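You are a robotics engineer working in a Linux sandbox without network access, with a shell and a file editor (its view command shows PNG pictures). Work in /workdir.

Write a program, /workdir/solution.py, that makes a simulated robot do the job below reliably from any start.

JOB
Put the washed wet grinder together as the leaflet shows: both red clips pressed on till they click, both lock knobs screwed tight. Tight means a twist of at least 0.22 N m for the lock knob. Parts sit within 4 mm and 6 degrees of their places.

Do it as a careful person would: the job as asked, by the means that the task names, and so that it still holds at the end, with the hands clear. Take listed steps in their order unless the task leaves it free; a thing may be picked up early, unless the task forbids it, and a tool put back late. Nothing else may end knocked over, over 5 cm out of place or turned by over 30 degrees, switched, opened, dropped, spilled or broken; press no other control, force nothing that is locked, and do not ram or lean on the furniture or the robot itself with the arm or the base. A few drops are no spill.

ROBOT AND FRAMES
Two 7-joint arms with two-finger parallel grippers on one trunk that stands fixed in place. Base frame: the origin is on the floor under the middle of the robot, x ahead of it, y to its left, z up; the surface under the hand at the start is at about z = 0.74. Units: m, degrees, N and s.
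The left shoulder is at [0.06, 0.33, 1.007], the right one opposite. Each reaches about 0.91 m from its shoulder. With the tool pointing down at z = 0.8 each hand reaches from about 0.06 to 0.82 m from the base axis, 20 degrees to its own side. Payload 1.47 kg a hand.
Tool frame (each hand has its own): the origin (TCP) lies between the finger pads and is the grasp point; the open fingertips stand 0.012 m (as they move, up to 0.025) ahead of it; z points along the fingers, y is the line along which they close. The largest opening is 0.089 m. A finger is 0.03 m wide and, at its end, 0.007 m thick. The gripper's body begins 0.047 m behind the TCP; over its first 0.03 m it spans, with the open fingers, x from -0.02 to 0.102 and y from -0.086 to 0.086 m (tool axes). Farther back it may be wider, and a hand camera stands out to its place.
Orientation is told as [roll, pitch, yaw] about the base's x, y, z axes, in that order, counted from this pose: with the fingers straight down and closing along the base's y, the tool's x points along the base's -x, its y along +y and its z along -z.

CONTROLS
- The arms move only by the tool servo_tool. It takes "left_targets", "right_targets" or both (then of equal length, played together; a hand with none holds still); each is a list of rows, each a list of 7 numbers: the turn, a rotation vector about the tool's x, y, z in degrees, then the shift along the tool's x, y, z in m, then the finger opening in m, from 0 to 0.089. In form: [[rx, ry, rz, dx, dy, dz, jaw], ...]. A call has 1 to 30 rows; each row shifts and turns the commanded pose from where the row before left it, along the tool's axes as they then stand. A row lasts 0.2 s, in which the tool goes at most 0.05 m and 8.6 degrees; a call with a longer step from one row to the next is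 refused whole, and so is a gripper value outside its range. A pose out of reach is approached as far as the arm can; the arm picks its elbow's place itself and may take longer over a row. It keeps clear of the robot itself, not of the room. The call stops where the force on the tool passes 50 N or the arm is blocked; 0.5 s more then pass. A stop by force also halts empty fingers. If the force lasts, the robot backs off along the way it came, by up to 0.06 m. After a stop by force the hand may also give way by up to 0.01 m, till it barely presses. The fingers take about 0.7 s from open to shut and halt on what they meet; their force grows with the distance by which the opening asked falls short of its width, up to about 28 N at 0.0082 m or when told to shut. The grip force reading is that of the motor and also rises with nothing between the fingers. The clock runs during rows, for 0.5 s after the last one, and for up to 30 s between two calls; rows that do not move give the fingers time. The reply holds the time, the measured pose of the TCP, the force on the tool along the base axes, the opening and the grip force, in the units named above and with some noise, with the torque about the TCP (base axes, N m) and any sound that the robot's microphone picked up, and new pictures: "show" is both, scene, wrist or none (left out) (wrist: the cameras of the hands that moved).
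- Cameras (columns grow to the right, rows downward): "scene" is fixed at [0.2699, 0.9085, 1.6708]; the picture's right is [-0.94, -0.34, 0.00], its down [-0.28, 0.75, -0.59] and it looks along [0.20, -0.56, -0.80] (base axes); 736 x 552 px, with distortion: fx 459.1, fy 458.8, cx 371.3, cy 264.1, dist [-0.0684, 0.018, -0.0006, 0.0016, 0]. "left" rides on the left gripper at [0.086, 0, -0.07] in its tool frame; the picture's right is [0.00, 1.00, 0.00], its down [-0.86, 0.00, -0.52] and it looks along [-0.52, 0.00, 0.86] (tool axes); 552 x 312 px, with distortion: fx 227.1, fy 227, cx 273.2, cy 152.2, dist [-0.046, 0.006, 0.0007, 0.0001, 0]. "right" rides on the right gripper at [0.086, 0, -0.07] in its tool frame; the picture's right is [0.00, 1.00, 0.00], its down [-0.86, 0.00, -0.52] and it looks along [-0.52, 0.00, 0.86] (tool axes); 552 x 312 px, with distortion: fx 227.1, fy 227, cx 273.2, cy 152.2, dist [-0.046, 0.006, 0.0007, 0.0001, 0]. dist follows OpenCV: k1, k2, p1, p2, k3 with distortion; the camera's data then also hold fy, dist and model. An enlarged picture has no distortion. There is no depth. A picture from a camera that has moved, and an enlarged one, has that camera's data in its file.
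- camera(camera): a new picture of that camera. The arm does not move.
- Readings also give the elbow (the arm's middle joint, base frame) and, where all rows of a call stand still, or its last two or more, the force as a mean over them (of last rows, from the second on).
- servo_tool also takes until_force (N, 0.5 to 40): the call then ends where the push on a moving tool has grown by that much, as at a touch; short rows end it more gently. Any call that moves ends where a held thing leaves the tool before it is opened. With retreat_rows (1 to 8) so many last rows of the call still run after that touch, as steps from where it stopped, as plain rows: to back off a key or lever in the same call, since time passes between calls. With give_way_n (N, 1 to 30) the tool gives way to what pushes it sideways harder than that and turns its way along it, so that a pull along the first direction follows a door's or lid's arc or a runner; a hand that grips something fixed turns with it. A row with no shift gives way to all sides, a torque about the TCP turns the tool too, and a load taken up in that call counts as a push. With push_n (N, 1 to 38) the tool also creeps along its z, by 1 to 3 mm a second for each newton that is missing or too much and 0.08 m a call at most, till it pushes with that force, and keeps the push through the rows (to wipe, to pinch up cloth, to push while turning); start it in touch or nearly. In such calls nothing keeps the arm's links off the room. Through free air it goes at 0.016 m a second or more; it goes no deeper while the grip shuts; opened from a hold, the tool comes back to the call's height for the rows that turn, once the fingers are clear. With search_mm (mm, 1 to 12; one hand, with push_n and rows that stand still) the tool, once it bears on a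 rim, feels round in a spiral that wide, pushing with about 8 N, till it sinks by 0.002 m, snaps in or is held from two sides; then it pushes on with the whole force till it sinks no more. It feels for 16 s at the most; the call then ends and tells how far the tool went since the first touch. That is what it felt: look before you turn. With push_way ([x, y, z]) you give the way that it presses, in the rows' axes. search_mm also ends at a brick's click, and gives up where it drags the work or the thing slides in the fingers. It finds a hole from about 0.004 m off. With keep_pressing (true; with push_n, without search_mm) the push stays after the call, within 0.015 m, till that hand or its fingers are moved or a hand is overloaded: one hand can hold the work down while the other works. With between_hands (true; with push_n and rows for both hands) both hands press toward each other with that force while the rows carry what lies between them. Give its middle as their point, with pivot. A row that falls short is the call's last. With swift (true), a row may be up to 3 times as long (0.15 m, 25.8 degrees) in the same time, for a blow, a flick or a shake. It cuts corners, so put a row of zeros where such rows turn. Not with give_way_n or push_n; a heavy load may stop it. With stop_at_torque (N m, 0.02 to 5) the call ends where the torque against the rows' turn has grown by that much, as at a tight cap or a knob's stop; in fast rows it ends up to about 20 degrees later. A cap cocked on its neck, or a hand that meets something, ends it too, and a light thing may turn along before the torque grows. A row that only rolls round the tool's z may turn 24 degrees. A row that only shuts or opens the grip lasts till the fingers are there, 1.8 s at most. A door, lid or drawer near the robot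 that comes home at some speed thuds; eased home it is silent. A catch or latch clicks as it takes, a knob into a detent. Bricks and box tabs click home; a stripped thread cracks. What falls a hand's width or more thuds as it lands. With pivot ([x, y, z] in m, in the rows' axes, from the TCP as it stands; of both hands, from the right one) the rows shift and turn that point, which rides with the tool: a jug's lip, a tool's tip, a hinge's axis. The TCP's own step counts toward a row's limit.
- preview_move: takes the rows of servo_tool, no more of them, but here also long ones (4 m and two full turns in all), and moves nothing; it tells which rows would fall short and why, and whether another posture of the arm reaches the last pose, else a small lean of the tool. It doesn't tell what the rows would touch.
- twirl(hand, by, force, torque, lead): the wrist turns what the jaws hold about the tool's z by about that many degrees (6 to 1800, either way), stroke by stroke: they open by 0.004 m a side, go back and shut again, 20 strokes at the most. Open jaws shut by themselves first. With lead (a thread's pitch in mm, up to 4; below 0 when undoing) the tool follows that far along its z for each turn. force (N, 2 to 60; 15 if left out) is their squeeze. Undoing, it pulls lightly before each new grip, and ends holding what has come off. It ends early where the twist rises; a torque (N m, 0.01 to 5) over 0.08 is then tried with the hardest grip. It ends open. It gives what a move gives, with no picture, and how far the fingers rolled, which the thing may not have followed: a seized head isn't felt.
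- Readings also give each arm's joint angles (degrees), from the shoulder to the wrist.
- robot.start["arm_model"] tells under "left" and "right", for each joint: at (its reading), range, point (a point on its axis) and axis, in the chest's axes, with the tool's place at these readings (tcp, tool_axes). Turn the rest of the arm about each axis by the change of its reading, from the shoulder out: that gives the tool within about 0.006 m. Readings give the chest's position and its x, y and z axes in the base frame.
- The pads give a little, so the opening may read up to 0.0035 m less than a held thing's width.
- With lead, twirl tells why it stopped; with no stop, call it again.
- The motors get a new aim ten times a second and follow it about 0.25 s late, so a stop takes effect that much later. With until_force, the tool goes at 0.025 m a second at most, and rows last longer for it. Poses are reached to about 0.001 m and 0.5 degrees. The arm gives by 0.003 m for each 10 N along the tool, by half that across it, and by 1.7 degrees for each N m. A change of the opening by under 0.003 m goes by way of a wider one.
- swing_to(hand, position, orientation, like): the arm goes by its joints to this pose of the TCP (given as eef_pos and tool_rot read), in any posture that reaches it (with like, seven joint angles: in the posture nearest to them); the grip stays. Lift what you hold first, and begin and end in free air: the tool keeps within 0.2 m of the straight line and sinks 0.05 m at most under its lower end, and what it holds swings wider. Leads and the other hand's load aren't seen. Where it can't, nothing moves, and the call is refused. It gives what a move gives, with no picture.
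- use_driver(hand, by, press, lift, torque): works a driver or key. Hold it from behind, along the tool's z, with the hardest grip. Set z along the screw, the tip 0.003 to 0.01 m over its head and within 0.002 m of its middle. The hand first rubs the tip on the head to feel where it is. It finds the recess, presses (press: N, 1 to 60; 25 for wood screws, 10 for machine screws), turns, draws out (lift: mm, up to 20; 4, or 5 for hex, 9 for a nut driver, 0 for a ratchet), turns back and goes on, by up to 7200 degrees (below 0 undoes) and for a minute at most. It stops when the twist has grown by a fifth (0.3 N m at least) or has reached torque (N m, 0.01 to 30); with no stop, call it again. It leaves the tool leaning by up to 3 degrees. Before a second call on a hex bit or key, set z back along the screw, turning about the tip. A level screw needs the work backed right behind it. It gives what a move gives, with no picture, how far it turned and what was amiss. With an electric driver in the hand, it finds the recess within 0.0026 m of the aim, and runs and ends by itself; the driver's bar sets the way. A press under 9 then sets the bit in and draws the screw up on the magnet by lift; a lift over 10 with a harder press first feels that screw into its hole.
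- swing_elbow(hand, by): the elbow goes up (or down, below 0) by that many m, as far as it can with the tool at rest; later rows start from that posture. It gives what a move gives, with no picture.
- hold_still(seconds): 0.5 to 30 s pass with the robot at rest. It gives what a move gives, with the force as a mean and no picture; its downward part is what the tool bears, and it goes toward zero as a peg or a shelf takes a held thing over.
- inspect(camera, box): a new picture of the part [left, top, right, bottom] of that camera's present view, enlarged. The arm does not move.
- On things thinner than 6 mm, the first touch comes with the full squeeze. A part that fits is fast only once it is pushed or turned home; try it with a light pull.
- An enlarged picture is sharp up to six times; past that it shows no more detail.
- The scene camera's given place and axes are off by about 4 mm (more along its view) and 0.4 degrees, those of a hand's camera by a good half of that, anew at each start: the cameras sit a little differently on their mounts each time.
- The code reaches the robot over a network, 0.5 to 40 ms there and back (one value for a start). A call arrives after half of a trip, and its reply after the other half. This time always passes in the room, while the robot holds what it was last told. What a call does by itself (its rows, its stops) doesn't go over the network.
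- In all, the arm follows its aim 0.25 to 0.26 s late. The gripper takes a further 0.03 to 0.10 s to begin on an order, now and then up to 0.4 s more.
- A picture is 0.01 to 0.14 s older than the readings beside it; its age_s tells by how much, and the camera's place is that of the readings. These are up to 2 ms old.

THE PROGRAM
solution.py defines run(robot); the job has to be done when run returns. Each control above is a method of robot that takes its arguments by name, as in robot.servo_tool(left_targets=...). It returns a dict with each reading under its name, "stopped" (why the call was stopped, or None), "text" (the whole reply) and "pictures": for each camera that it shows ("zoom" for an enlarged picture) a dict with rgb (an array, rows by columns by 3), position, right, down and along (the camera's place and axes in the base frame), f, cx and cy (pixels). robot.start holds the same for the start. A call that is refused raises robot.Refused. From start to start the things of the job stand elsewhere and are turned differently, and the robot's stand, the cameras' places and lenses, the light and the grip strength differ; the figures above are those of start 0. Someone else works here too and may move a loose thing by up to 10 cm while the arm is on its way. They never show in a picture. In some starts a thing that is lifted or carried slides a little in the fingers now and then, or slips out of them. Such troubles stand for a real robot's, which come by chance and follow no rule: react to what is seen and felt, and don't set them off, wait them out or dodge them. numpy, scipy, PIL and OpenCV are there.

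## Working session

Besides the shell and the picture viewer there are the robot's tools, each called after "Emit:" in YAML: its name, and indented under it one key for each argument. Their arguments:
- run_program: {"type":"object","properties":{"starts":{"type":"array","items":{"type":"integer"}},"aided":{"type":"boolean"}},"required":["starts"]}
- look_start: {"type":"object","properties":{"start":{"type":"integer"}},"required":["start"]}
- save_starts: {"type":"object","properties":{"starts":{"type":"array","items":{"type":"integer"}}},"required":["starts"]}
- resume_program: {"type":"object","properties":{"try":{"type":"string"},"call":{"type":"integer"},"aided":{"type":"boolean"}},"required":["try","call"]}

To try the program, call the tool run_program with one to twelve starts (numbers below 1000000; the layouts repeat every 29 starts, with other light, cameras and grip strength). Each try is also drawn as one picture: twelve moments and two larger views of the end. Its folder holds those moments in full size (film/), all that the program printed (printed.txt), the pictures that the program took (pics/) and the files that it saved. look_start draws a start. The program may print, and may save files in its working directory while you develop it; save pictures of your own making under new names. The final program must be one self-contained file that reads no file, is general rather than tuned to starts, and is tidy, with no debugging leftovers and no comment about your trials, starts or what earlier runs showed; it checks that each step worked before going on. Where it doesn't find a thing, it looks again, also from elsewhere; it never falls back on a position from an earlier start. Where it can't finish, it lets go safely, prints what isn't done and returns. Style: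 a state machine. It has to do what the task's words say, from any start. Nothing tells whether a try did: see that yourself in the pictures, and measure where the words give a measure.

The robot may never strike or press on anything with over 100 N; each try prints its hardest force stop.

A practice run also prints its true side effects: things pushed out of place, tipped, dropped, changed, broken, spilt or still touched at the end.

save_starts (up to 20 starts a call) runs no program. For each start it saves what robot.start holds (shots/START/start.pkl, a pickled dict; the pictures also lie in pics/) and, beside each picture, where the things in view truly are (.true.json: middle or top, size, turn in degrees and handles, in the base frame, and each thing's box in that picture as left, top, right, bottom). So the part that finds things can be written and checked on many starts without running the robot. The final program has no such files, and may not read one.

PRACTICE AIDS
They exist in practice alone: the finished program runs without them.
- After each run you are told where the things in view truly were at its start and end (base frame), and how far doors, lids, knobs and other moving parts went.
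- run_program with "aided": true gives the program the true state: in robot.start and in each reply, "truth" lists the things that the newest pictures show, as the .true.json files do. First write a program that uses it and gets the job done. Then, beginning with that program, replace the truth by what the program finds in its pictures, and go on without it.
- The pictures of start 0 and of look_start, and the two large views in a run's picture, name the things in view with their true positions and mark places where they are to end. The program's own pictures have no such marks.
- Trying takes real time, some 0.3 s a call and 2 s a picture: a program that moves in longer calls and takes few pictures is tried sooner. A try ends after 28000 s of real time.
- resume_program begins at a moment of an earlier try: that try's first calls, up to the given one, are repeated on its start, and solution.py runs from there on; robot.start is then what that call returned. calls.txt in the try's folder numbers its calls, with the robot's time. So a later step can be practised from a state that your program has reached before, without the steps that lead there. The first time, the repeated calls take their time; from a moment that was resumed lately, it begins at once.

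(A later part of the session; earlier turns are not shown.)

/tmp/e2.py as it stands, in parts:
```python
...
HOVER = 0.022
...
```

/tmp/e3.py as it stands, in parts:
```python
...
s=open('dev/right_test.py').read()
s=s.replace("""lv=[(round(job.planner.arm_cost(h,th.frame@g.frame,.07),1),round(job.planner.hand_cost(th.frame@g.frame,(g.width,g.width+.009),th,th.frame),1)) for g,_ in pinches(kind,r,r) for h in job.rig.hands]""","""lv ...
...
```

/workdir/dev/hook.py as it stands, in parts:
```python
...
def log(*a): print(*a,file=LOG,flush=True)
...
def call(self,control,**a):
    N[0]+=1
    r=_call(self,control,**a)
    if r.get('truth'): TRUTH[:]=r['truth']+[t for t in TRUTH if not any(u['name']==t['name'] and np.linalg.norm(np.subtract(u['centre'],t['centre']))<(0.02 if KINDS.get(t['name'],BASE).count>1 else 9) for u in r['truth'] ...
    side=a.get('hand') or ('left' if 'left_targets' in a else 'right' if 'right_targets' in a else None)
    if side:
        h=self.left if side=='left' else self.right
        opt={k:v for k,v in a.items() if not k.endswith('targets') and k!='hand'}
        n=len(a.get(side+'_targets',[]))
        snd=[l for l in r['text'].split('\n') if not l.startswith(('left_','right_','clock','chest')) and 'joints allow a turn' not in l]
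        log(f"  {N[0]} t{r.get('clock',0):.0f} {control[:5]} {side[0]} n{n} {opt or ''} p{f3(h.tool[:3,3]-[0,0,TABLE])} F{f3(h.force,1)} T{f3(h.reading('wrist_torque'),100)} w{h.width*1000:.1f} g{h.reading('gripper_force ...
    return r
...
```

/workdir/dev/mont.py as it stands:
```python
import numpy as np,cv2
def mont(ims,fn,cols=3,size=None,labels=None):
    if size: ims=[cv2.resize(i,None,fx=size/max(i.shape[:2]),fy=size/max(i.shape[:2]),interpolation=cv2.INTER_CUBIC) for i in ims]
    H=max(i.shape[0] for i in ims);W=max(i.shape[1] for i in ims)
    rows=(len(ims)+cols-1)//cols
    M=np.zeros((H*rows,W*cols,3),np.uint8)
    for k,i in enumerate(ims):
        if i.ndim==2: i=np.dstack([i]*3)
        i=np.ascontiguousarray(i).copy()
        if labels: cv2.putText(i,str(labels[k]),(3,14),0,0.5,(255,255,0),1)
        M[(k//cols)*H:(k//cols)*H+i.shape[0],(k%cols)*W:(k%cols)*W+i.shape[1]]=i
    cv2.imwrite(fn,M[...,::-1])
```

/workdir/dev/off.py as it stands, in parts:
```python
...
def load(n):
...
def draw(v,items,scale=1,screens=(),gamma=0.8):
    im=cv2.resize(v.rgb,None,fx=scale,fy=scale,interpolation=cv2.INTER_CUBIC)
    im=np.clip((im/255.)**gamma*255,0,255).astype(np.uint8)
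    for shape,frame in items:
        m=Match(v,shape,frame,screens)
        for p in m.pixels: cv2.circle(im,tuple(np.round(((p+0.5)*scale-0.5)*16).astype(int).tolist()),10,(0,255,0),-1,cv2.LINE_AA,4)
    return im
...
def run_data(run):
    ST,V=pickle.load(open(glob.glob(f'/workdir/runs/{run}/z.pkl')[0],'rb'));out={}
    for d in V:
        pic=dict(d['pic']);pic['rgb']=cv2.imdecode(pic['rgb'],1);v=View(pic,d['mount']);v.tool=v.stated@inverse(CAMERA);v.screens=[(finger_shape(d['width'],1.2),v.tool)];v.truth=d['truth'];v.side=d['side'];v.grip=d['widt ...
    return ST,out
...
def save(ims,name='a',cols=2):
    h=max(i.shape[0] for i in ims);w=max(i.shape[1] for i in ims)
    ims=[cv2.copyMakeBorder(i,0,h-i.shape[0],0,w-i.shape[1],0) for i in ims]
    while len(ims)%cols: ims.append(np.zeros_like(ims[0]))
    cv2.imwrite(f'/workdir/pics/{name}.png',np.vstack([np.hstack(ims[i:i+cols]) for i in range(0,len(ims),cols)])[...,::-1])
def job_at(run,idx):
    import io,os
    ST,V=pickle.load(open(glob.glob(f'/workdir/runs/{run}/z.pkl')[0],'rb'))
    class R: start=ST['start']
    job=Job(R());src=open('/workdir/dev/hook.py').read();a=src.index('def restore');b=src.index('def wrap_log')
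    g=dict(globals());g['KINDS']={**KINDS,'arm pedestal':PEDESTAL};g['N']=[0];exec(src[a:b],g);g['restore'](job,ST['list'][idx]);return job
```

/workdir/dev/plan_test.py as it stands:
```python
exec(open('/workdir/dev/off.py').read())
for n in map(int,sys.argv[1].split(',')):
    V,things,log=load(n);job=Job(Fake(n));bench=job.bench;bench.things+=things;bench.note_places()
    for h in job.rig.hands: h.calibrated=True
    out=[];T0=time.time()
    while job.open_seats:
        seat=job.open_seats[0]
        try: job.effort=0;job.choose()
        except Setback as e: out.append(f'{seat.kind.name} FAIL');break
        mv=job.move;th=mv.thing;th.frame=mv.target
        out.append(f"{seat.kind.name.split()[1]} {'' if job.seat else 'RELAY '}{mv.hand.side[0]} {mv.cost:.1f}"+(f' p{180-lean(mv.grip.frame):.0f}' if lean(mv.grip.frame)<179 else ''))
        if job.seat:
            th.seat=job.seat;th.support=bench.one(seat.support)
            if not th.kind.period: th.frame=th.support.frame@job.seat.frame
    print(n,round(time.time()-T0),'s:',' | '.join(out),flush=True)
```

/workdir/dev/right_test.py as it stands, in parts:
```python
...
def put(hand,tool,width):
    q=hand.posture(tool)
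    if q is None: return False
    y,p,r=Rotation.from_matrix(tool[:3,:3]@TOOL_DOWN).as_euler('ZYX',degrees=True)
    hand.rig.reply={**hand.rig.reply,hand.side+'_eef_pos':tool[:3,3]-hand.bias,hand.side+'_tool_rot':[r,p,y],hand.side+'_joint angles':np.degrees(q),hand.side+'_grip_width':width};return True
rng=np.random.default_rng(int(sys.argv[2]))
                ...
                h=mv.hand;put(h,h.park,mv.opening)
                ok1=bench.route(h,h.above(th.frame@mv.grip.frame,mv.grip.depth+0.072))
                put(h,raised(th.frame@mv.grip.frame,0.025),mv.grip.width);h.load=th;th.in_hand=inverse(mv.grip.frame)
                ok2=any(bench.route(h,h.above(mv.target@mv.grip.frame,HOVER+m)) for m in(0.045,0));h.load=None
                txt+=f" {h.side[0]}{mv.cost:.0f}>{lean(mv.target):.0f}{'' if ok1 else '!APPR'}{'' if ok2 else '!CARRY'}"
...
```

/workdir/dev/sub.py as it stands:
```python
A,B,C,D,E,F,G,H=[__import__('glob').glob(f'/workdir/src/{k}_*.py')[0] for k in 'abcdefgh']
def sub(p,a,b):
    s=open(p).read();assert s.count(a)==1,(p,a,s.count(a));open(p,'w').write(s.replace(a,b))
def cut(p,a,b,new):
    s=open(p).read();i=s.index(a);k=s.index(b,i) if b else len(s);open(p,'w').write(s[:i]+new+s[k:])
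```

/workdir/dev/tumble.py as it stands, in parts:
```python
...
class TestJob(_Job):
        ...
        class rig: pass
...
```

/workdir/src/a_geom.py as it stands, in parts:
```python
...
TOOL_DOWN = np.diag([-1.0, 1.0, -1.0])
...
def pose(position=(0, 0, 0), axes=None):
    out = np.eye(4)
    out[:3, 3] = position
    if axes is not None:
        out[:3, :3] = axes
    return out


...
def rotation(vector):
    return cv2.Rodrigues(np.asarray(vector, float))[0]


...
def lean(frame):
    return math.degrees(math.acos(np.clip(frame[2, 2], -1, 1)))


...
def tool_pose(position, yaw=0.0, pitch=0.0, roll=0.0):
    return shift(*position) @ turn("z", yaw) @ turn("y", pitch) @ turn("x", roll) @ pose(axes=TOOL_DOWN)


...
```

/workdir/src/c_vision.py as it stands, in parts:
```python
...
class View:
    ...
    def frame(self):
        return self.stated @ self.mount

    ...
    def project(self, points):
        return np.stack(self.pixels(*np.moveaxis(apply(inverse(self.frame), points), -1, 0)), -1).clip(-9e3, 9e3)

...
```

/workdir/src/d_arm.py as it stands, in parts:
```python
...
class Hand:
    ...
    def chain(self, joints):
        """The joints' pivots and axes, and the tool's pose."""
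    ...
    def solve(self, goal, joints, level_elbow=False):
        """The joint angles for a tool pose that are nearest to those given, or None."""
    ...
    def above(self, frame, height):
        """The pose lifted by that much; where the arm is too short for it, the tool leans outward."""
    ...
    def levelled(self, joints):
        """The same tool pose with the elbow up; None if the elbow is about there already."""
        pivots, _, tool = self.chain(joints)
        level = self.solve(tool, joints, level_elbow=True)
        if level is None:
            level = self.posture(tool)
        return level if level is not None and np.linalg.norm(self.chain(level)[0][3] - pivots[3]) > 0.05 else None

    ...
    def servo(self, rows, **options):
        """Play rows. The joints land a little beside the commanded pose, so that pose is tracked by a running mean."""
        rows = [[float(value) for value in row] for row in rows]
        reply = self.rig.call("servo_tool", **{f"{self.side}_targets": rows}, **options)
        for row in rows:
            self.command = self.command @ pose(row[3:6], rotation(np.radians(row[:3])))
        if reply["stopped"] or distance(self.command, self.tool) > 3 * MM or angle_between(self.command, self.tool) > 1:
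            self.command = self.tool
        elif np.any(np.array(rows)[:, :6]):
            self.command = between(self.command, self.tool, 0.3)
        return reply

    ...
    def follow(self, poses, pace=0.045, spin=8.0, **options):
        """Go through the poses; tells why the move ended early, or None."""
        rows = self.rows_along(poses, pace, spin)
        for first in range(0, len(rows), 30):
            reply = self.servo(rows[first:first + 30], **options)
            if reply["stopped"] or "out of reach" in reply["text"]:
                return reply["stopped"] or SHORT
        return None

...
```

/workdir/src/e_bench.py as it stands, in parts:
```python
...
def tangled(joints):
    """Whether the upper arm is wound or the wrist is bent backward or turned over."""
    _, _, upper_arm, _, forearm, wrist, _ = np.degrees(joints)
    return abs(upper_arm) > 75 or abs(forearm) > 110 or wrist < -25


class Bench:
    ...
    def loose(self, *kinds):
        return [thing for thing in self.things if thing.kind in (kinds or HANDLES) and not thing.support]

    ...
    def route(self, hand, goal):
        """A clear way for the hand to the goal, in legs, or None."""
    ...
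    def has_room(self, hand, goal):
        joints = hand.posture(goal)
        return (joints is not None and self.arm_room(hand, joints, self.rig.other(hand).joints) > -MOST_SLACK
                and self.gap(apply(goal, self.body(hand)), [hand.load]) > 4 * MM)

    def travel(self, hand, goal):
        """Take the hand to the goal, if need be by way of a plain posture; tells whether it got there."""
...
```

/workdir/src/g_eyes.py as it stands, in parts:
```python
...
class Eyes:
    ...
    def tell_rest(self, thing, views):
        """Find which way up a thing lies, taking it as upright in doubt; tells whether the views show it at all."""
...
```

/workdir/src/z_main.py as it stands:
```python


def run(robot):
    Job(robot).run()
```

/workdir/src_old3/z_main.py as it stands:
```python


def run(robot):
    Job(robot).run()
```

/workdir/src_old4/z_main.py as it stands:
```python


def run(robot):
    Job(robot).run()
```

```bash
cd /workdir; export OMP_NUM_THREADS=1 OPENBLAS_NUM_THREADS=1
cat > /tmp/rest.py <<'E'
exec(open('/workdir/dev/off.py').read())
import re
for run in sorted(glob.glob('/workdir/runs/024_*')):
    name=run.split('/')[-1]
    ST,V=run_data(name)
    L=ST['list']
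    txt=open(run+'/log.txt').read().split('\n')
    for i,S in enumerate(L[:-1]):
        if S['state']!='examine': continue
        n0,n1=S['n'],L[i+1]['n']
        views=[V[k] for k in sorted(V) if n0<k<=n1]
        if not views: print(name,i,'no views');continue
        job=job_at(name,i)
        ups=[t for t in job.bench.loose() if t.upset]
        thing=min(ups,key=lambda t:np.linalg.norm(views[0].project(t.middle)-[views[0].width/2,views[0].height/2]))
        t0=time.time();ok=job.eyes.tell_rest(thing,views)
        T=[t for t in views[-1].truth if t['name']==thing.kind.name]
        tt=min(T,key=lambda t:np.linalg.norm(t['centre']-thing.middle)) if T else None
        print(name,i,thing.kind.name,len(views),ok,'score %.2f lean %.0f'%(thing.score,lean(thing.frame)),'true tilt',tt and tt['tilt'],tt and np.round(1000*(tt['centre']-thing.middle),1),'%.0fs'%(time.time()-t0),flush=True)
E
(python3 /tmp/rest.py > /tmp/rest.out 2>&1 &) ; timeout 560 python3 dev/plan_test.py 0,1,2,3,4,5,6,7,8,9,10,11,12,13,14; cat /tmp/rest.out
```

```text
0 39 s: coupler l 1.8 | drum l 0.7 | bush l 5.0 | cradle l 0.2 | stone r 4.0 | stone RELAY r 5.1 | stone l 2.5 | clip l 3.9 p12 | clip RELAY r 8.1 p12 | clip l 3.0 p12 | wiper l 1.5 | wiper l 2.8 | lid l 0.3 | arm r 1.5 | knob l 0.6 | knob r 2.5
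1 43 s: coupler r 3.3 | drum l 0.5 | bush r 5.9 p12 | cradle l 0.0 | stone l 2.6 | stone RELAY r 5.1 | stone l 2.5 | clip r 7.8 p24 | clip RELAY l 8.5 p24 | clip r 3.7 | wiper l 1.6 | wiper l 1.6 | lid l 0.3 | arm r 1.6 | knob r 2.3 | knob l 3.5
2 39 s: coupler l 3.5 | drum l 0.7 | bush l 3.6 | cradle l 0.8 p12 | stone r 4.0 | stone RELAY l 6.9 p12 | stone l 2.5 | clip l 2.0 | clip l 5.2 p24 | wiper l 1.6 | wiper l 3.5 | lid l 0.3 | arm r 1.8 | knob r 2.1 | knob r 2.1
3 53 s: coupler l 1.9 | drum l 0.6 | bush l 3.6 | cradle l 0.0 | stone RELAY r 5.0 | stone l 2.5 | stone RELAY r 5.4 | stone l 2.7 | clip l 2.0 | clip RELAY r 5.2 | clip l 2.0 | wiper l 1.6 | wiper l 1.7 | lid l 0.3 | arm r 3.2 p24 | knob r 2.1 | knob r 3.6
4 50 s: coupler l 3.4 | drum l 0.5 | bush l 8.3 p24 | cradle l 0.8 p12 | stone l 3.5 | stone r 4.3 | clip l 2.0 | clip l 3.0 | wiper l 1.6 | wiper l 1.7 | lid l 0.3 | arm r 1.8 | knob l 1.7 | knob r 2.1
5 39 s: coupler r 3.2 | drum l 0.6 | bush l 5.1 | cradle l 0.1 | stone r 4.3 | stone RELAY r 7.0 p12 | stone l 2.5 | clip l 4.5 p24 | clip RELAY r 6.5 | clip l 2.9 p12 | wiper l 1.5 | wiper l 2.5 | lid l 0.3 | arm r 1.6 | knob r 2.2 | knob r 2.2
6 36 s: coupler l 2.3 | drum l 0.7 | bush l 5.6 p12 | cradle l 0.0 | stone RELAY r 5.0 | stone l 2.5 | stone RELAY r 5.2 | stone l 2.7 | clip l 2.1 | clip l 2.5 | wiper l 1.6 | wiper l 2.7 | lid l 1.7 p12 | arm r 2.4 p12 | knob r 2.2 | knob r 4.4
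7 28 s: coupler r 4.8 p24 | drum l 0.4 | bush l 8.1 p24 | cradle l 0.0 | stone l 4.6 | stone RELAY r 5.4 | stone l 2.6 | clip r 3.8 | clip l 6.5 p24 | wiper l 1.6 | wiper l 3.5 | lid l 0.3 | arm l 0.0 | knob l 0.7 | knob r 2.2
8 34 s: coupler l 1.8 | drum l 0.5 | bush l 4.6 | cradle l 0.0 | stone l 6.0 | stone RELAY r 9.4 p49 | stone l 2.7 | clip l 2.7 | clip RELAY r 5.4 | clip l 2.0 | wiper l 1.6 | wiper l 4.3 p12 | lid l 1.1 p12 | arm r 4.4 p34 | knob RELAY r 3.1 | knob l 0.6 | knob RELAY r 3.1 | knob l 0.6
9 32 s: coupler l 3.9 | drum l 0.5 | bush r 5.9 p12 | cradle l 0.0 | stone r 4.2 | stone RELAY l 6.0 | stone l 2.5 | clip l 2.7 | clip RELAY r 7.3 p24 | clip l 2.0 | wiper l 1.6 | wiper l 1.7 | lid l 0.3 | arm l 0.1 | knob r 2.1 | knob RELAY l 6.3 p24 | knob r 2.1
10 24 s: coupler r 3.3 | drum l 0.5 | bush r 5.9 p12 | cradle l 0.0 | stone l 2.5 | stone r 4.0 | clip l 4.6 p12 | clip l 7.5 p34 | wiper l 1.5 | wiper l 1.7 | lid l 0.3 | arm r 1.6 | knob r 2.1 | knob RELAY l 6.3 p24 | knob r 2.1
11 29 s: coupler l 2.7 | drum l 0.5 | bush l 3.9 | cradle l 0.8 p12 | stone r 4.7 | stone RELAY l 6.9 p12 | stone l 2.5 | clip l 2.0 | clip l 7.3 p24 | wiper l 1.7 | wiper l 1.7 | lid l 1.1 p12 | arm r 1.8 | knob l 0.6 | knob r 2.1
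12 32 s: coupler l 2.4 | drum l 0.5 | bush l 5.1 | cradle l 0.0 | stone r 4.6 | stone RELAY r 8.4 p27 | stone l 2.5 | clip l 2.8 | clip r 5.2 p24 | wiper l 1.6 | wiper l 1.7 | lid l 0.4 | arm r 1.9 | knob r 2.1 | knob RELAY r 5.0 p12 | knob l 0.6
13 35 s: coupler l 2.5 p12 | drum l 2.0 | bush l 3.7 | cradle l 0.0 | stone RELAY r 5.1 | stone l 2.5 | stone RELAY r 5.1 | stone l 2.6 | clip l 2.5 | clip l 3.0 p12 | wiper l 1.6 | wiper l 1.9 | lid l 2.6 p34 | arm l 2.0 p24 | knob RELAY r 3.1 | knob l 0.6 | knob RELAY r 3.1 | knob l 0.6
024_start1 28 white bush 2 True score 0.89 lean 0 true tilt 0 [-0.  -0.9  0. ] 2s
024_start11 61 roller stone 4 True score 0.56 lean 1 true tilt 0 [ 0.3 -0.3 -0.6] 2s
024_start11 67 roller stone 4 True score 0.39 lean 1 true tilt 0 [ 0.1 -0.5 -0.6] 2s
024_start11 73 roller stone 4 True score 0.39 lean 1 true tilt 0 [ 0.3 -0.8 -0.6] 2s
024_start11 80 no views
024_start11 84 no views
024_start11 88 no views
024_start11 92 no views
024_start12 60 roller stone 4 True score 0.70 lean 1 true tilt 0 [ 1.2 -0.1 -1.1] 2s
024_start12 65 roller stone 2 True score 0.56 lean 0 true tilt 0 [ 1.4 -0.3  0. ] 3s
024_start12 67 roller stone 1 False score 0.35 lean 68 true tilt 0 [ 320.1 -187.   110.8] 1s
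024_start12 70 roller stone 2 True score 0.58 lean 0 true tilt 0 [ 1.3 -0.3  0. ] 3s
024_start12 95 roller stone 1 False score 0.39 lean 0 true tilt 0 [136.9 -40.3   0. ] 1s
024_start12 98 roller stone 1 False score 0.47 lean 0 true tilt 0 [-58.1 232.   -0. ] 0s
024_start12 101 roller stone 3 False score 0.57 lean 0 true tilt 0 [-390.8  172.6   -0. ] 4s
024_start12 104 roller stone 1 False score 0.36 lean 0 true tilt 0 [127.7 198.    0. ] 1s
024_start12 107 roller stone 1 False score 0.39 lean 68 true tilt 0 [130.3 -45.2  -3.2] 1s
024_start12 110 no views
024_start12 114 roller stone 1 False score 0.31 lean 0 true tilt 0 [145.7 105.4  -0. ] 1s
024_start12 123 roller stone 3 False score 0.37 lean 0 true tilt 0 [-103.7  212.3   -0. ] 6s
024_start12 126 roller stone 3 False score 0.41 lean 0 true tilt 0 [-468.7  199.8    0. ] 6s
024_start12 135 roller stone 1 False score 0.42 lean 0 true tilt 0 [-60.3 234.3  -0. ] 0s
024_start12 138 roller stone 3 False score 0.60 lean 0 true tilt 0 [-386.   173.1   -0. ] 4s
024_start12 141 roller stone 1 True score 0.43 lean 0 true tilt 0 [138.6 184.7  -0. ] 1s
024_start13 12 green wiper 4 True score 0.76 lean 90 true tilt 90 [ 0.9 -0.4  0.5] 24s
024_start13 24 green wiper 4 True score 0.69 lean 0 true tilt 0 [ 0.5 -0.6  0. ] 23s
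024_start13 35 green wiper 4 True score 0.78 lean 90 true tilt 90 [ 0.9 -0.4  0.2] 25s
024_start2 14 red clip 4 True score 0.81 lean 90 true tilt 90 [-0.   0.3 -0.4] 14s
024_start2 26 red clip 4 True score 0.85 lean 90 true tilt 90 [-0.3  1.  -0.4] 15s
024_start2 33 red clip 4 True score 0.81 lean 90 true tilt 90 [-0.2  0.9 -0.4] 15s
024_start2 40 red clip 4 True score 0.87 lean 90 true tilt 90 [-0.3  1.1 -0.4] 14s
024_start2 47 red clip 4 True score 0.88 lean 90 true tilt 90 [-0.2  1.  -0.4] 14s
024_start2 59 red clip 4 True score 0.87 lean 90 true tilt 90 [ 0.3  0.7 -0.4] 15s
024_start2 71 red clip 4 True score 0.84 lean 0 true tilt 0 [ 0.5  0.3 -0. ] 12s
024_start3 12 green wiper 4 False score 0.41 lean 90 true tilt 58 [-1.9  3.1 10.2] 22s
024_start3 15 green wiper 4 False score 0.42 lean 90 true tilt 58 [-1.8  3.  10.2] 24s
024_start3 18 green wiper 4 False score 0.42 lean 90 true tilt 58 [-1.9  3.1 10.2] 20s
024_start3 21 green wiper 4 False score 0.45 lean 90 true tilt 58 [ 2.8 -1.2 10.2] 17s
024_start3 24 green wiper 4 False score 0.45 lean 90 true tilt 58 [-1.5  3.2 10.2] 18s
024_start3 27 green wiper 4 False score 0.48 lean 90 true tilt 58 [-1.8  2.8 10.2] 17s
024_start3 30 green wiper 4 False score 0.39 lean 90 true tilt 58 [-1.8  3.  10.2] 18s
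024_start3 33 green wiper 4 False score 0.37 lean 90 true tilt 58 [-1.4  3.6 10.2] 18s
024_start3 36 green wiper 4 False score 0.46 lean 90 true tilt 58 [-2.   3.4 10.2] 18s
024_start3 39 green wiper 4 False score 0.48 lean 90 true tilt 58 [-2.1  3.  10.2] 19s
024_start3 42 green wiper 4 False score 0.42 lean 90 true tilt 58 [-1.7  3.5 10.2] 19s
024_start3 45 green wiper 4 False score 0.38 lean 90 true tilt 58 [-1.5  3.7 10.2] 19s
024_start3 48 green wiper 4 False score 0.43 lean 90 true tilt 58 [-2.   3.  10.2] 20s
024_start3 51 green wiper 4 False score 0.47 lean 90 true tilt 58 [-2.1  3.  10.2] 20s
024_start3 54 green wiper 4 False score 0.40 lean 90 true tilt 58 [-2.   3.  10.2] 19s
```

```bash
cd /workdir; export OMP_NUM_THREADS=1 OPENBLAS_NUM_THREADS=1
cat > /tmp/v.py <<'E'
exec(open('/workdir/dev/off.py').read())
ST,V=run_data('024_start3');L=ST['list']
n0,n1=L[12]['n'],L[13]['n']
views=[V[k] for k in sorted(V) if n0<k<=n1]
save([draw(v,[]) for v in views])
print([t for t in views[-1].truth if 'wiper' in t['name']])
E
python3 /tmp/v.py; sleep 120; tail -n +48 /tmp/rest.out
```

```text
[{'name': 'green wiper', 'centre': [0.59, -0.077, 0.759], 'size': [0.026, 0.04, 0.044], 'yaw': 12.0, 'tilt': 58, 'foot_top_z': [0.733, 0.785]}, {'name': 'green wiper', 'centre': [0.338, 0.708, 0.762], 'size': [0.026, 0.04, 0.044], 'yaw': -139.0, 'tilt': 0, 'foot_top_z': [0.74, 0.784]}, {'name': 'green wiper', 'centre': [0.534, -0.059, 0.814], 'size': [0.026, 0.04, 0.044], 'yaw': 135.0, 'tilt': 64, 'foot_top_z': [0.786, 0.841]}, {'name': 'green wiper', 'centre': [0.533, -0.06, 0.834], 'size': [0.026, 0.04, 0.044], 'yaw': 135.0, 'tilt': 64, 'foot_top_z': [0.806, 0.862]}, {'name': 'green wiper', 'centre': [0.532, -0.061, 0.877], 'size': [0.026, 0.04, 0.044], 'yaw': 135.0, 'tilt': 65,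 'foot_top_z': [0.85, 0.905]}, {'name': 'green wiper', 'centre': [0.543, -0.044, 1.006], 'size': [0.026, 0.04, 0.044], 'yaw': 137.0, 'tilt': 64, 'foot_top_z': [0.978, 1.034]}, {'name': 'green wiper', 'centre': [0.454, 0.703, 0.787], 'size': [0.026, 0.04, 0.044], 'yaw': -140.0, 'tilt': 1, 'foot_top_z': [0.765, 0.809]}, {'name': 'green wiper', 'centre': [0.454, 0.704, 0.762], 'size': [0.026, 0.04, 0.044], 'yaw': -140.0, 'tilt': 0, 'foot_top_z': [0.74, 0.784]}]
024_start3 51 green wiper 4 False score 0.47 lean 90 true tilt 58 [-2.1  3.  10.2] 20s
024_start3 54 green wiper 4 False score 0.40 lean 90 true tilt 58 [-2.   3.  10.2] 19s
024_start3 57 green wiper 4 False score 0.47 lean 90 true tilt 58 [-1.4  3.  10.2] 21s
024_start3 60 green wiper 4 False score 0.44 lean 90 true tilt 58 [-1.4  2.8 10.2] 20s
024_start3 63 green wiper 4 False score 0.38 lean 90 true tilt 58 [-1.4  2.8 10.2] 21s
024_start3 66 green wiper 4 False score 0.39 lean 90 true tilt 58 [-1.5  2.9 10.2] 21s
024_start3 69 green wiper 4 False score 0.47 lean 90 true tilt 58 [-1.4  2.8 10.2] 19s
024_start3 72 green wiper 4 False score 0.44 lean 90 true tilt 58 [-1.4  3.2 10.2] 21s
024_start3 75 green wiper 4 False score 0.47 lean 90 true tilt 58 [-2.2  3.  10.2] 22s
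```

View /workdir/pics/a.png

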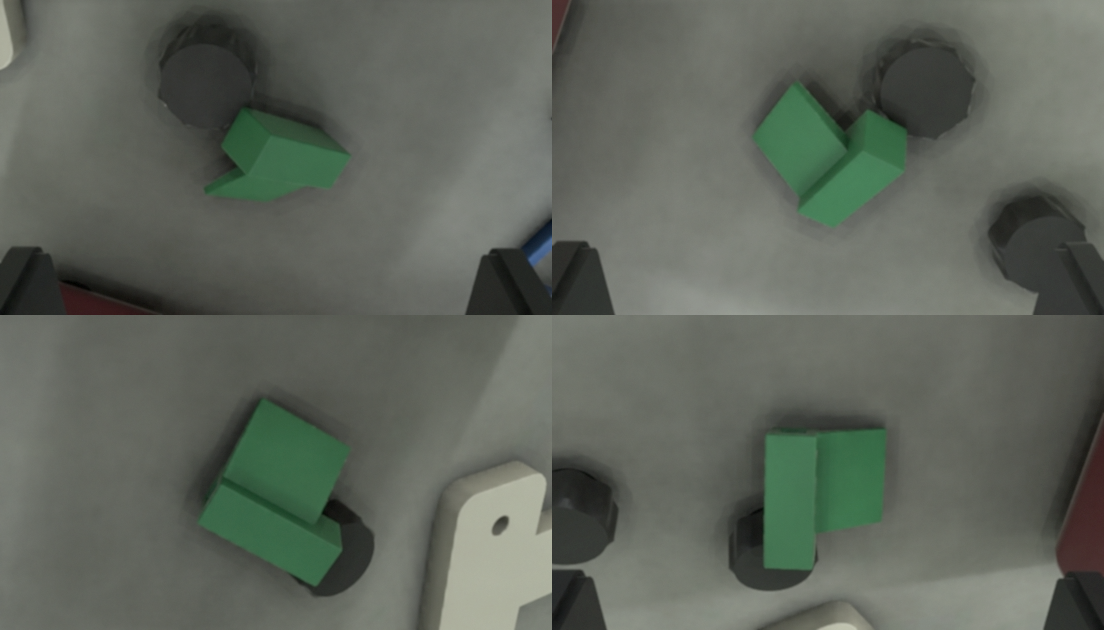

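```bash
cd /workdir; export OMP_NUM_THREADS=1 OPENBLAS_NUM_THREADS=1
cat > dev/mock.py <<'E'
exec(open('/workdir/dev/off.py').read())
class Mock:
    class Refused(Exception): pass
    def __init__(s,job): s.job=job;s.start=job.rig.robot.start;job.rig.robot=s;s.log=[]
    def rep(s,h,q,text=''):
        tool=h.chain(q)[2];y,p,r=Rotation.from_matrix(tool[:3,:3]@TOOL_DOWN).as_euler('ZYX',degrees=True)
        return {h.side+'_eef_pos':tool[:3,3]-h.bias,h.side+'_tool_rot':[r,p,y],h.side+'_joint angles':np.degrees(q),'stopped':None,'text':text}
    def hand(s,side): return getattr(s.job.rig,side)
    def servo_tool(s,**a):
        side='left' if 'left_targets' in a else 'right';h=s.hand(side);q=h.joints;T=h.command;text=''
        for row in a[side+'_targets']:
            T=T@pose(row[3:6],rotation(np.radians(row[:3])));n=h.solve(T,q)
            if n is None: text='out of reach';break
            q=n
        s.log.append(f"servo {side[0]}{len(a[side+'_targets'])}{text}");return {**s.rep(h,q,text),side+'_grip_width':h.width if h.load else row[6]}
    def swing_elbow(s,hand,by):
        h=s.hand(hand);q=h.levelled(h.joints);s.log.append('elbow');return s.rep(h,h.joints if q is None else q)
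    def swing_to(s,hand,position,orientation,like):
        h=s.hand(hand);q=h.solve(tool_pose(np.array(position)+h.bias,orientation[2],orientation[1],orientation[0]),np.radians(like));s.log.append(f'swing {np.round(like)} {np.abs(np.degrees(q)-like).max():.1f}');return s.rep(h,q)
E
cat > /tmp/t.py <<'E'
exec(open('/workdir/dev/mock.py').read())
for run,idxs in (('024_start11',(59,60,80,84)),('024_start2',(28,29,33,35)),('024_start12',(95,101,123))):
  for idx in idxs:
    job=job_at(run,idx);m=Mock(job)
    for h in job.rig.hands:
        q=np.degrees(h.joints).round();t0=time.time();m.log=[];p=h.tool[:3,3].round(2)
        ok=job.bench.travel(h,h.park)
        print(run,idx,h.side,q,p,'tangled',tangled(np.radians(q)),h.load and h.load.kind.name,ok,m.log,'%.1fs'%(time.time()-t0),flush=True)
E
python3 /tmp/t.py; tail -n +57 /tmp/rest.out
```

```text
024_start11 59 left [-29. -25.  -7. 119.  -3.  86. -36.] [0.33 0.55 1.1 ] tangled False None True [] 0.0s
024_start11 59 right [ 49.  59. -10.  20.   8. 101.  87.] [0.51 0.17 1.01] tangled False None True ['servo r1out of reach', 'swing [48. -3. -0. 95. -0. 88. 90.] 0.0', 'servo r8', 'elbow', 'servo r5', 'elbow'] 1.0s
024_start11 60 left [  7. -52.  19. 171.  37.  17. -24.] [0.41 0.21 1.  ] tangled False None True ['servo l10'] 0.1s
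024_start11 60 right [ 49.  58.  -9.  22.   8. 101.  87.] [0.51 0.17 1.01] tangled False None True ['servo r1out of reach', 'swing [48. -3. -0. 95. -0. 88. 90.] 0.0', 'servo r8', 'elbow', 'servo r5', 'elbow'] 1.0s
024_start11 80 left [  9. -25.  44. 165. -19. -11. -51.] [ 0.32 -0.01  0.92] tangled False None True ['servo l3', 'elbow', 'servo l12', 'elbow', 'servo l5', 'elbow', 'servo l6'] 0.6s
024_start11 80 right [48. 54. -3. 29.  2. 98. 88.] [0.51 0.17 1.02] tangled False None True ['servo r1out of reach', 'swing [48. -3. -0. 95. -0. 88. 90.] 0.0', 'servo r8', 'elbow', 'servo r5', 'elbow'] 1.0s
024_start11 84 left [  62.   -8.   16.  150.  -11.    7. -132.] [ 0.16 -0.13  0.9 ] tangled False None True ['servo l29'] 0.6s
024_start11 84 right [48. 54. -3. 29.  2. 98. 88.] [0.51 0.17 1.02] tangled False None True ['servo r1out of reach', 'swing [48. -3. -0. 95. -0. 88. 90.] 0.0', 'servo r8', 'elbow', 'servo r5', 'elbow'] 0.9s
024_start2 28 left [  78.  -40.  -72.   95.  142.  -95. -175.] [0.34 0.53 1.09] tangled True None True ['servo l1out of reach', 'swing [-36. -26.  -0. 116.  -0.  89. -90.] 0.0', 'servo l9'] 0.1s
024_start2 28 right [  60.   -9.  -13.  147.   -3.   42. -146.] [ 0.31 -0.06  0.86] tangled False None True ['servo r26'] 0.1s
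024_start2 29 left [  78.  -40.  -72.   95.  142.  -95. -175.] [0.34 0.53 1.09] tangled True None True ['servo l1out of reach', 'swing [-36. -26.  -0. 116.  -0.  89. -90.] 0.0', 'servo l9'] 0.1s
024_start2 29 right [  4. -38.  -8. 121.  -5.  96.  -4.] [ 0.33 -0.38  1.14] tangled False None True [] 0.0s
024_start2 33 left [  78.  -40.  -71.   96.  142.  -95. -175.] [0.34 0.53 1.1 ] tangled True None True ['servo l1out of reach', 'swing [-36. -26.  -0. 116.  -0.  89. -90.] 0.0', 'servo l9'] 0.1s
024_start2 33 right [ 49. -14.  12. 127.   4.  67. -77.] [0.25 0.02 1.  ] tangled False None True ['servo r18'] 0.2s
024_start2 35 left [  78.  -40.  -71.   96.  142.  -95. -175.] [0.34 0.53 1.1 ] tangled True None True ['servo l1out of reach', 'swing [-36. -26.  -0. 116.  -0.  89. -90.] 0.0', 'servo l9'] 0.2s
024_start2 35 right [  65.   -9.  -18.  147.   -4.   42. -146.] [ 0.31 -0.06  0.85] tangled False None True ['servo r26'] 0.2s
024_start12 95 left [-24. -25. -12. 119.  -5.  86. -34.] [0.33 0.55 1.1 ] tangled False None True [] 0.0s
024_start12 95 right [ 29. -29.  20. 139.  13.  53. -10.] [ 0.31 -0.02  1.01] tangled False None True ['servo r11'] 0.1s
024_start12 101 left [-12. -26. -20. 119.  -9.  87. -30.] [0.33 0.55 1.1 ] tangled False None True [] 0.0s
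024_start12 101 right [  2. -55. -13. 169. -38.  43. -38.] [ 0.36 -0.42  0.96] tangled False None True ['servo r10'] 0.1s
024_start12 123 left [-49. -25.   8. 119.   3.  86. -42.] [0.33 0.55 1.1 ] tangled False None True [] 0.0s
024_start12 123 right [-30. -26.  19. 136.   9.  69. 132.] [ 0.4  -0.38  1.  ] tangled False None True ['servo r20'] 0.1s
024_start3 78 green wiper 4 False score 0.46 lean 90 true tilt 58 [ 1.4 -0.6 10.2] 22s
024_start3 81 green wiper 4 False score 0.45 lean 90 true tilt 58 [ 2.8 -1.1 10.2] 20s
```

```bash
cd /workdir; export OMP_NUM_THREADS=1 OPENBLAS_NUM_THREADS=1
pkill -f /tmp/rest.py; sed -i "s#/workdir/runs/024_\*#/workdir/runs/024_start[4578]#" /tmp/rest.py
python3 - <<'E'
exec(open('/workdir/dev/sub.py').read())
p='/workdir/dev/right_test.py'
sub(p,"ok1=bench.route(h,h.above(th.frame@mv.grip.frame,mv.grip.depth+0.072))","g=h.above(th.frame@mv.grip.frame,mv.grip.depth+0.072);ok1=bench.has_room(h,g) and bench.route(h,g)")
sub(p,"ok2=any(bench.route(h,h.above(mv.target@mv.grip.frame,HOVER+m)) for m in(0.045,0))","ok2=any(bench.has_room(h,g) and bench.route(h,g) for g in [h.above(mv.target@mv.grip.frame,HOVER+m) for m in(0.045,0)])")
E
(python3 /tmp/rest.py > /tmp/rest.out 2>&1 &) ; timeout 560 python3 dev/right_test.py 0,1,2,3,4 5 -v; cat /tmp/rest.out
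```

```text
0 stone68: l6>0 4s | clip90: NONE at [0.31 0.31] level 72 [13  4] both 0 gap 0.011 spots 8 48s | clip90: r8>0 1s | wiper90: l7>0 3s | wiper180: l5>90 l8>90 l6>0 12s | knob180: l6>90 r9>90 l6>0 13s | knob90: r6>0 1s 7
1 bush90: r20>90 r12>0 15s | stone68: r5>0 2s | stone68: l5>0 4s | clip90: r9>90 l6>0 9s | clip180: r7>90 l8>0 3s | wiper90: l5>0 3s | wiper90: l6>0 2s | knob90: r10>0 1s | knob180: l6>90 r9>90 l6>0 13s 9
2 coupler90: r8>0 2s | bush90: r6>0 1s | stone68: r7>0 1s | clip90: l9>90 l5>0 11s | clip90: r6>0 2s | wiper90: l9>90 l5>0 10s | wiper90: l6>0 3s | knob90: r8>0 1s | knob51: r5>0 2s 9
3 coupler90: r9>90 r6>0 8s | stone68: l4>0 2s | clip180: r6>90 l8>90 l5>0 8s | clip90: l8>90 l6>0 7s | wiper90: l7>0 3s | wiper90: l5>0 3s | knob90: l7>0 2s | knob51: r4>0 1s 8
4 bush90: r18>90!CARRY r6>0 16s | stone68: l5>0 2s | clip180: r6>90 r10>90 l6>0 11s | clip90: l11>90 l5>0 13s | wiper180: l6>90 r9>90 l5>0 17s | wiper90: l8>0 2s | knob180: l5>90 r9>90 l5>0 20s | knob51: r5>0 2s 8
024_start4 12 lock knob 4 True score 0.64 lean 51 true tilt 50 [-1.4 -0.1 -0.7] 10s
024_start4 24 lock knob 4 True score 0.63 lean 0 true tilt 0 [-1.1 -0.7  0. ] 9s
024_start4 42 no views
024_start4 46 no views
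024_start4 50 no views
024_start4 54 no views
024_start4 58 no views
024_start4 62 no views
024_start4 66 no views
024_start4 70 no views
024_start4 74 no views
024_start5 12 white bush 4 True score 0.77 lean 90 true tilt 90 [-0.1 -0.3 -1. ] 4s
024_start5 24 white bush 4 True score 0.87 lean 0 true tilt 180 [-0.4 -0.3  0. ] 5s
024_start5 35 green wiper 4 True score 0.67 lean 90 true tilt 90 [-0.2 -0.   0.4] 21s
024_start5 51 green wiper 4 True score 0.61 lean 90 true tilt 90 [-0.9 -0.8  0.4] 21s
024_start7 12 roller stone 4 True score 0.47 lean 68 true tilt 71 [ 0.5  0.5 -0.2] 7s
024_start7 21 roller stone 4 True score 0.57 lean 0 true tilt 77 [ 0.3 -0.4 -0. ] 7s
024_start7 32 green wiper 4 True score 0.63 lean 90 true tilt 90 [ 1.  -0.8  0.2] 20s
024_start7 44 green wiper 4 True score 0.71 lean 0 true tilt 0 [ 0.3 -0.3  0. ] 21s
024_start7 55 lock knob 4 True score 0.58 lean 90 true tilt 90 [ 0.3 -0.2 -0.7] 10s
024_start7 67 lock knob 4 True score 0.62 lean 90 true tilt 90 [ 0.8 -0.6 -0.7] 10s
024_start7 79 lock knob 4 True score 0.63 lean 0 true tilt 0 [ 0.9 -0.  -0.6] 10s
024_start7 90 red clip 3 True score 0.77 lean 90 true tilt 90 [ 1.1 -1.  -0.3] 7s
024_start8 12 red clip 2 True score 0.78 lean 180 true tilt 180 [ 1.2 -0.9  0.5] 4s
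024_start8 24 red clip 4 True score 0.82 lean 90 true tilt 90 [ 0.8 -0.8 -0.4] 12s
024_start8 36 red clip 4 True score 0.83 lean 90 true tilt 90 [ 0.3 -0.2 -0.4] 12s
024_start8 48 red clip 4 True score 0.84 lean 0 true tilt 0 [ 1.4 -1.1  0. ] 11s
024_start8 60 red clip 4 True score 0.83 lean 0 true tilt 0 [ 1.  -0.9  0. ] 11s
```

```bash
cd /workdir; cp -r src src_old5; python3 dev/build.py; python3 -c "import ast;ast.parse(open('solution.py').read())"; tail -3 solution.py | cut -c1-100
```

```text
LAYOUTS={}
RESUME=''
STOP=None
```

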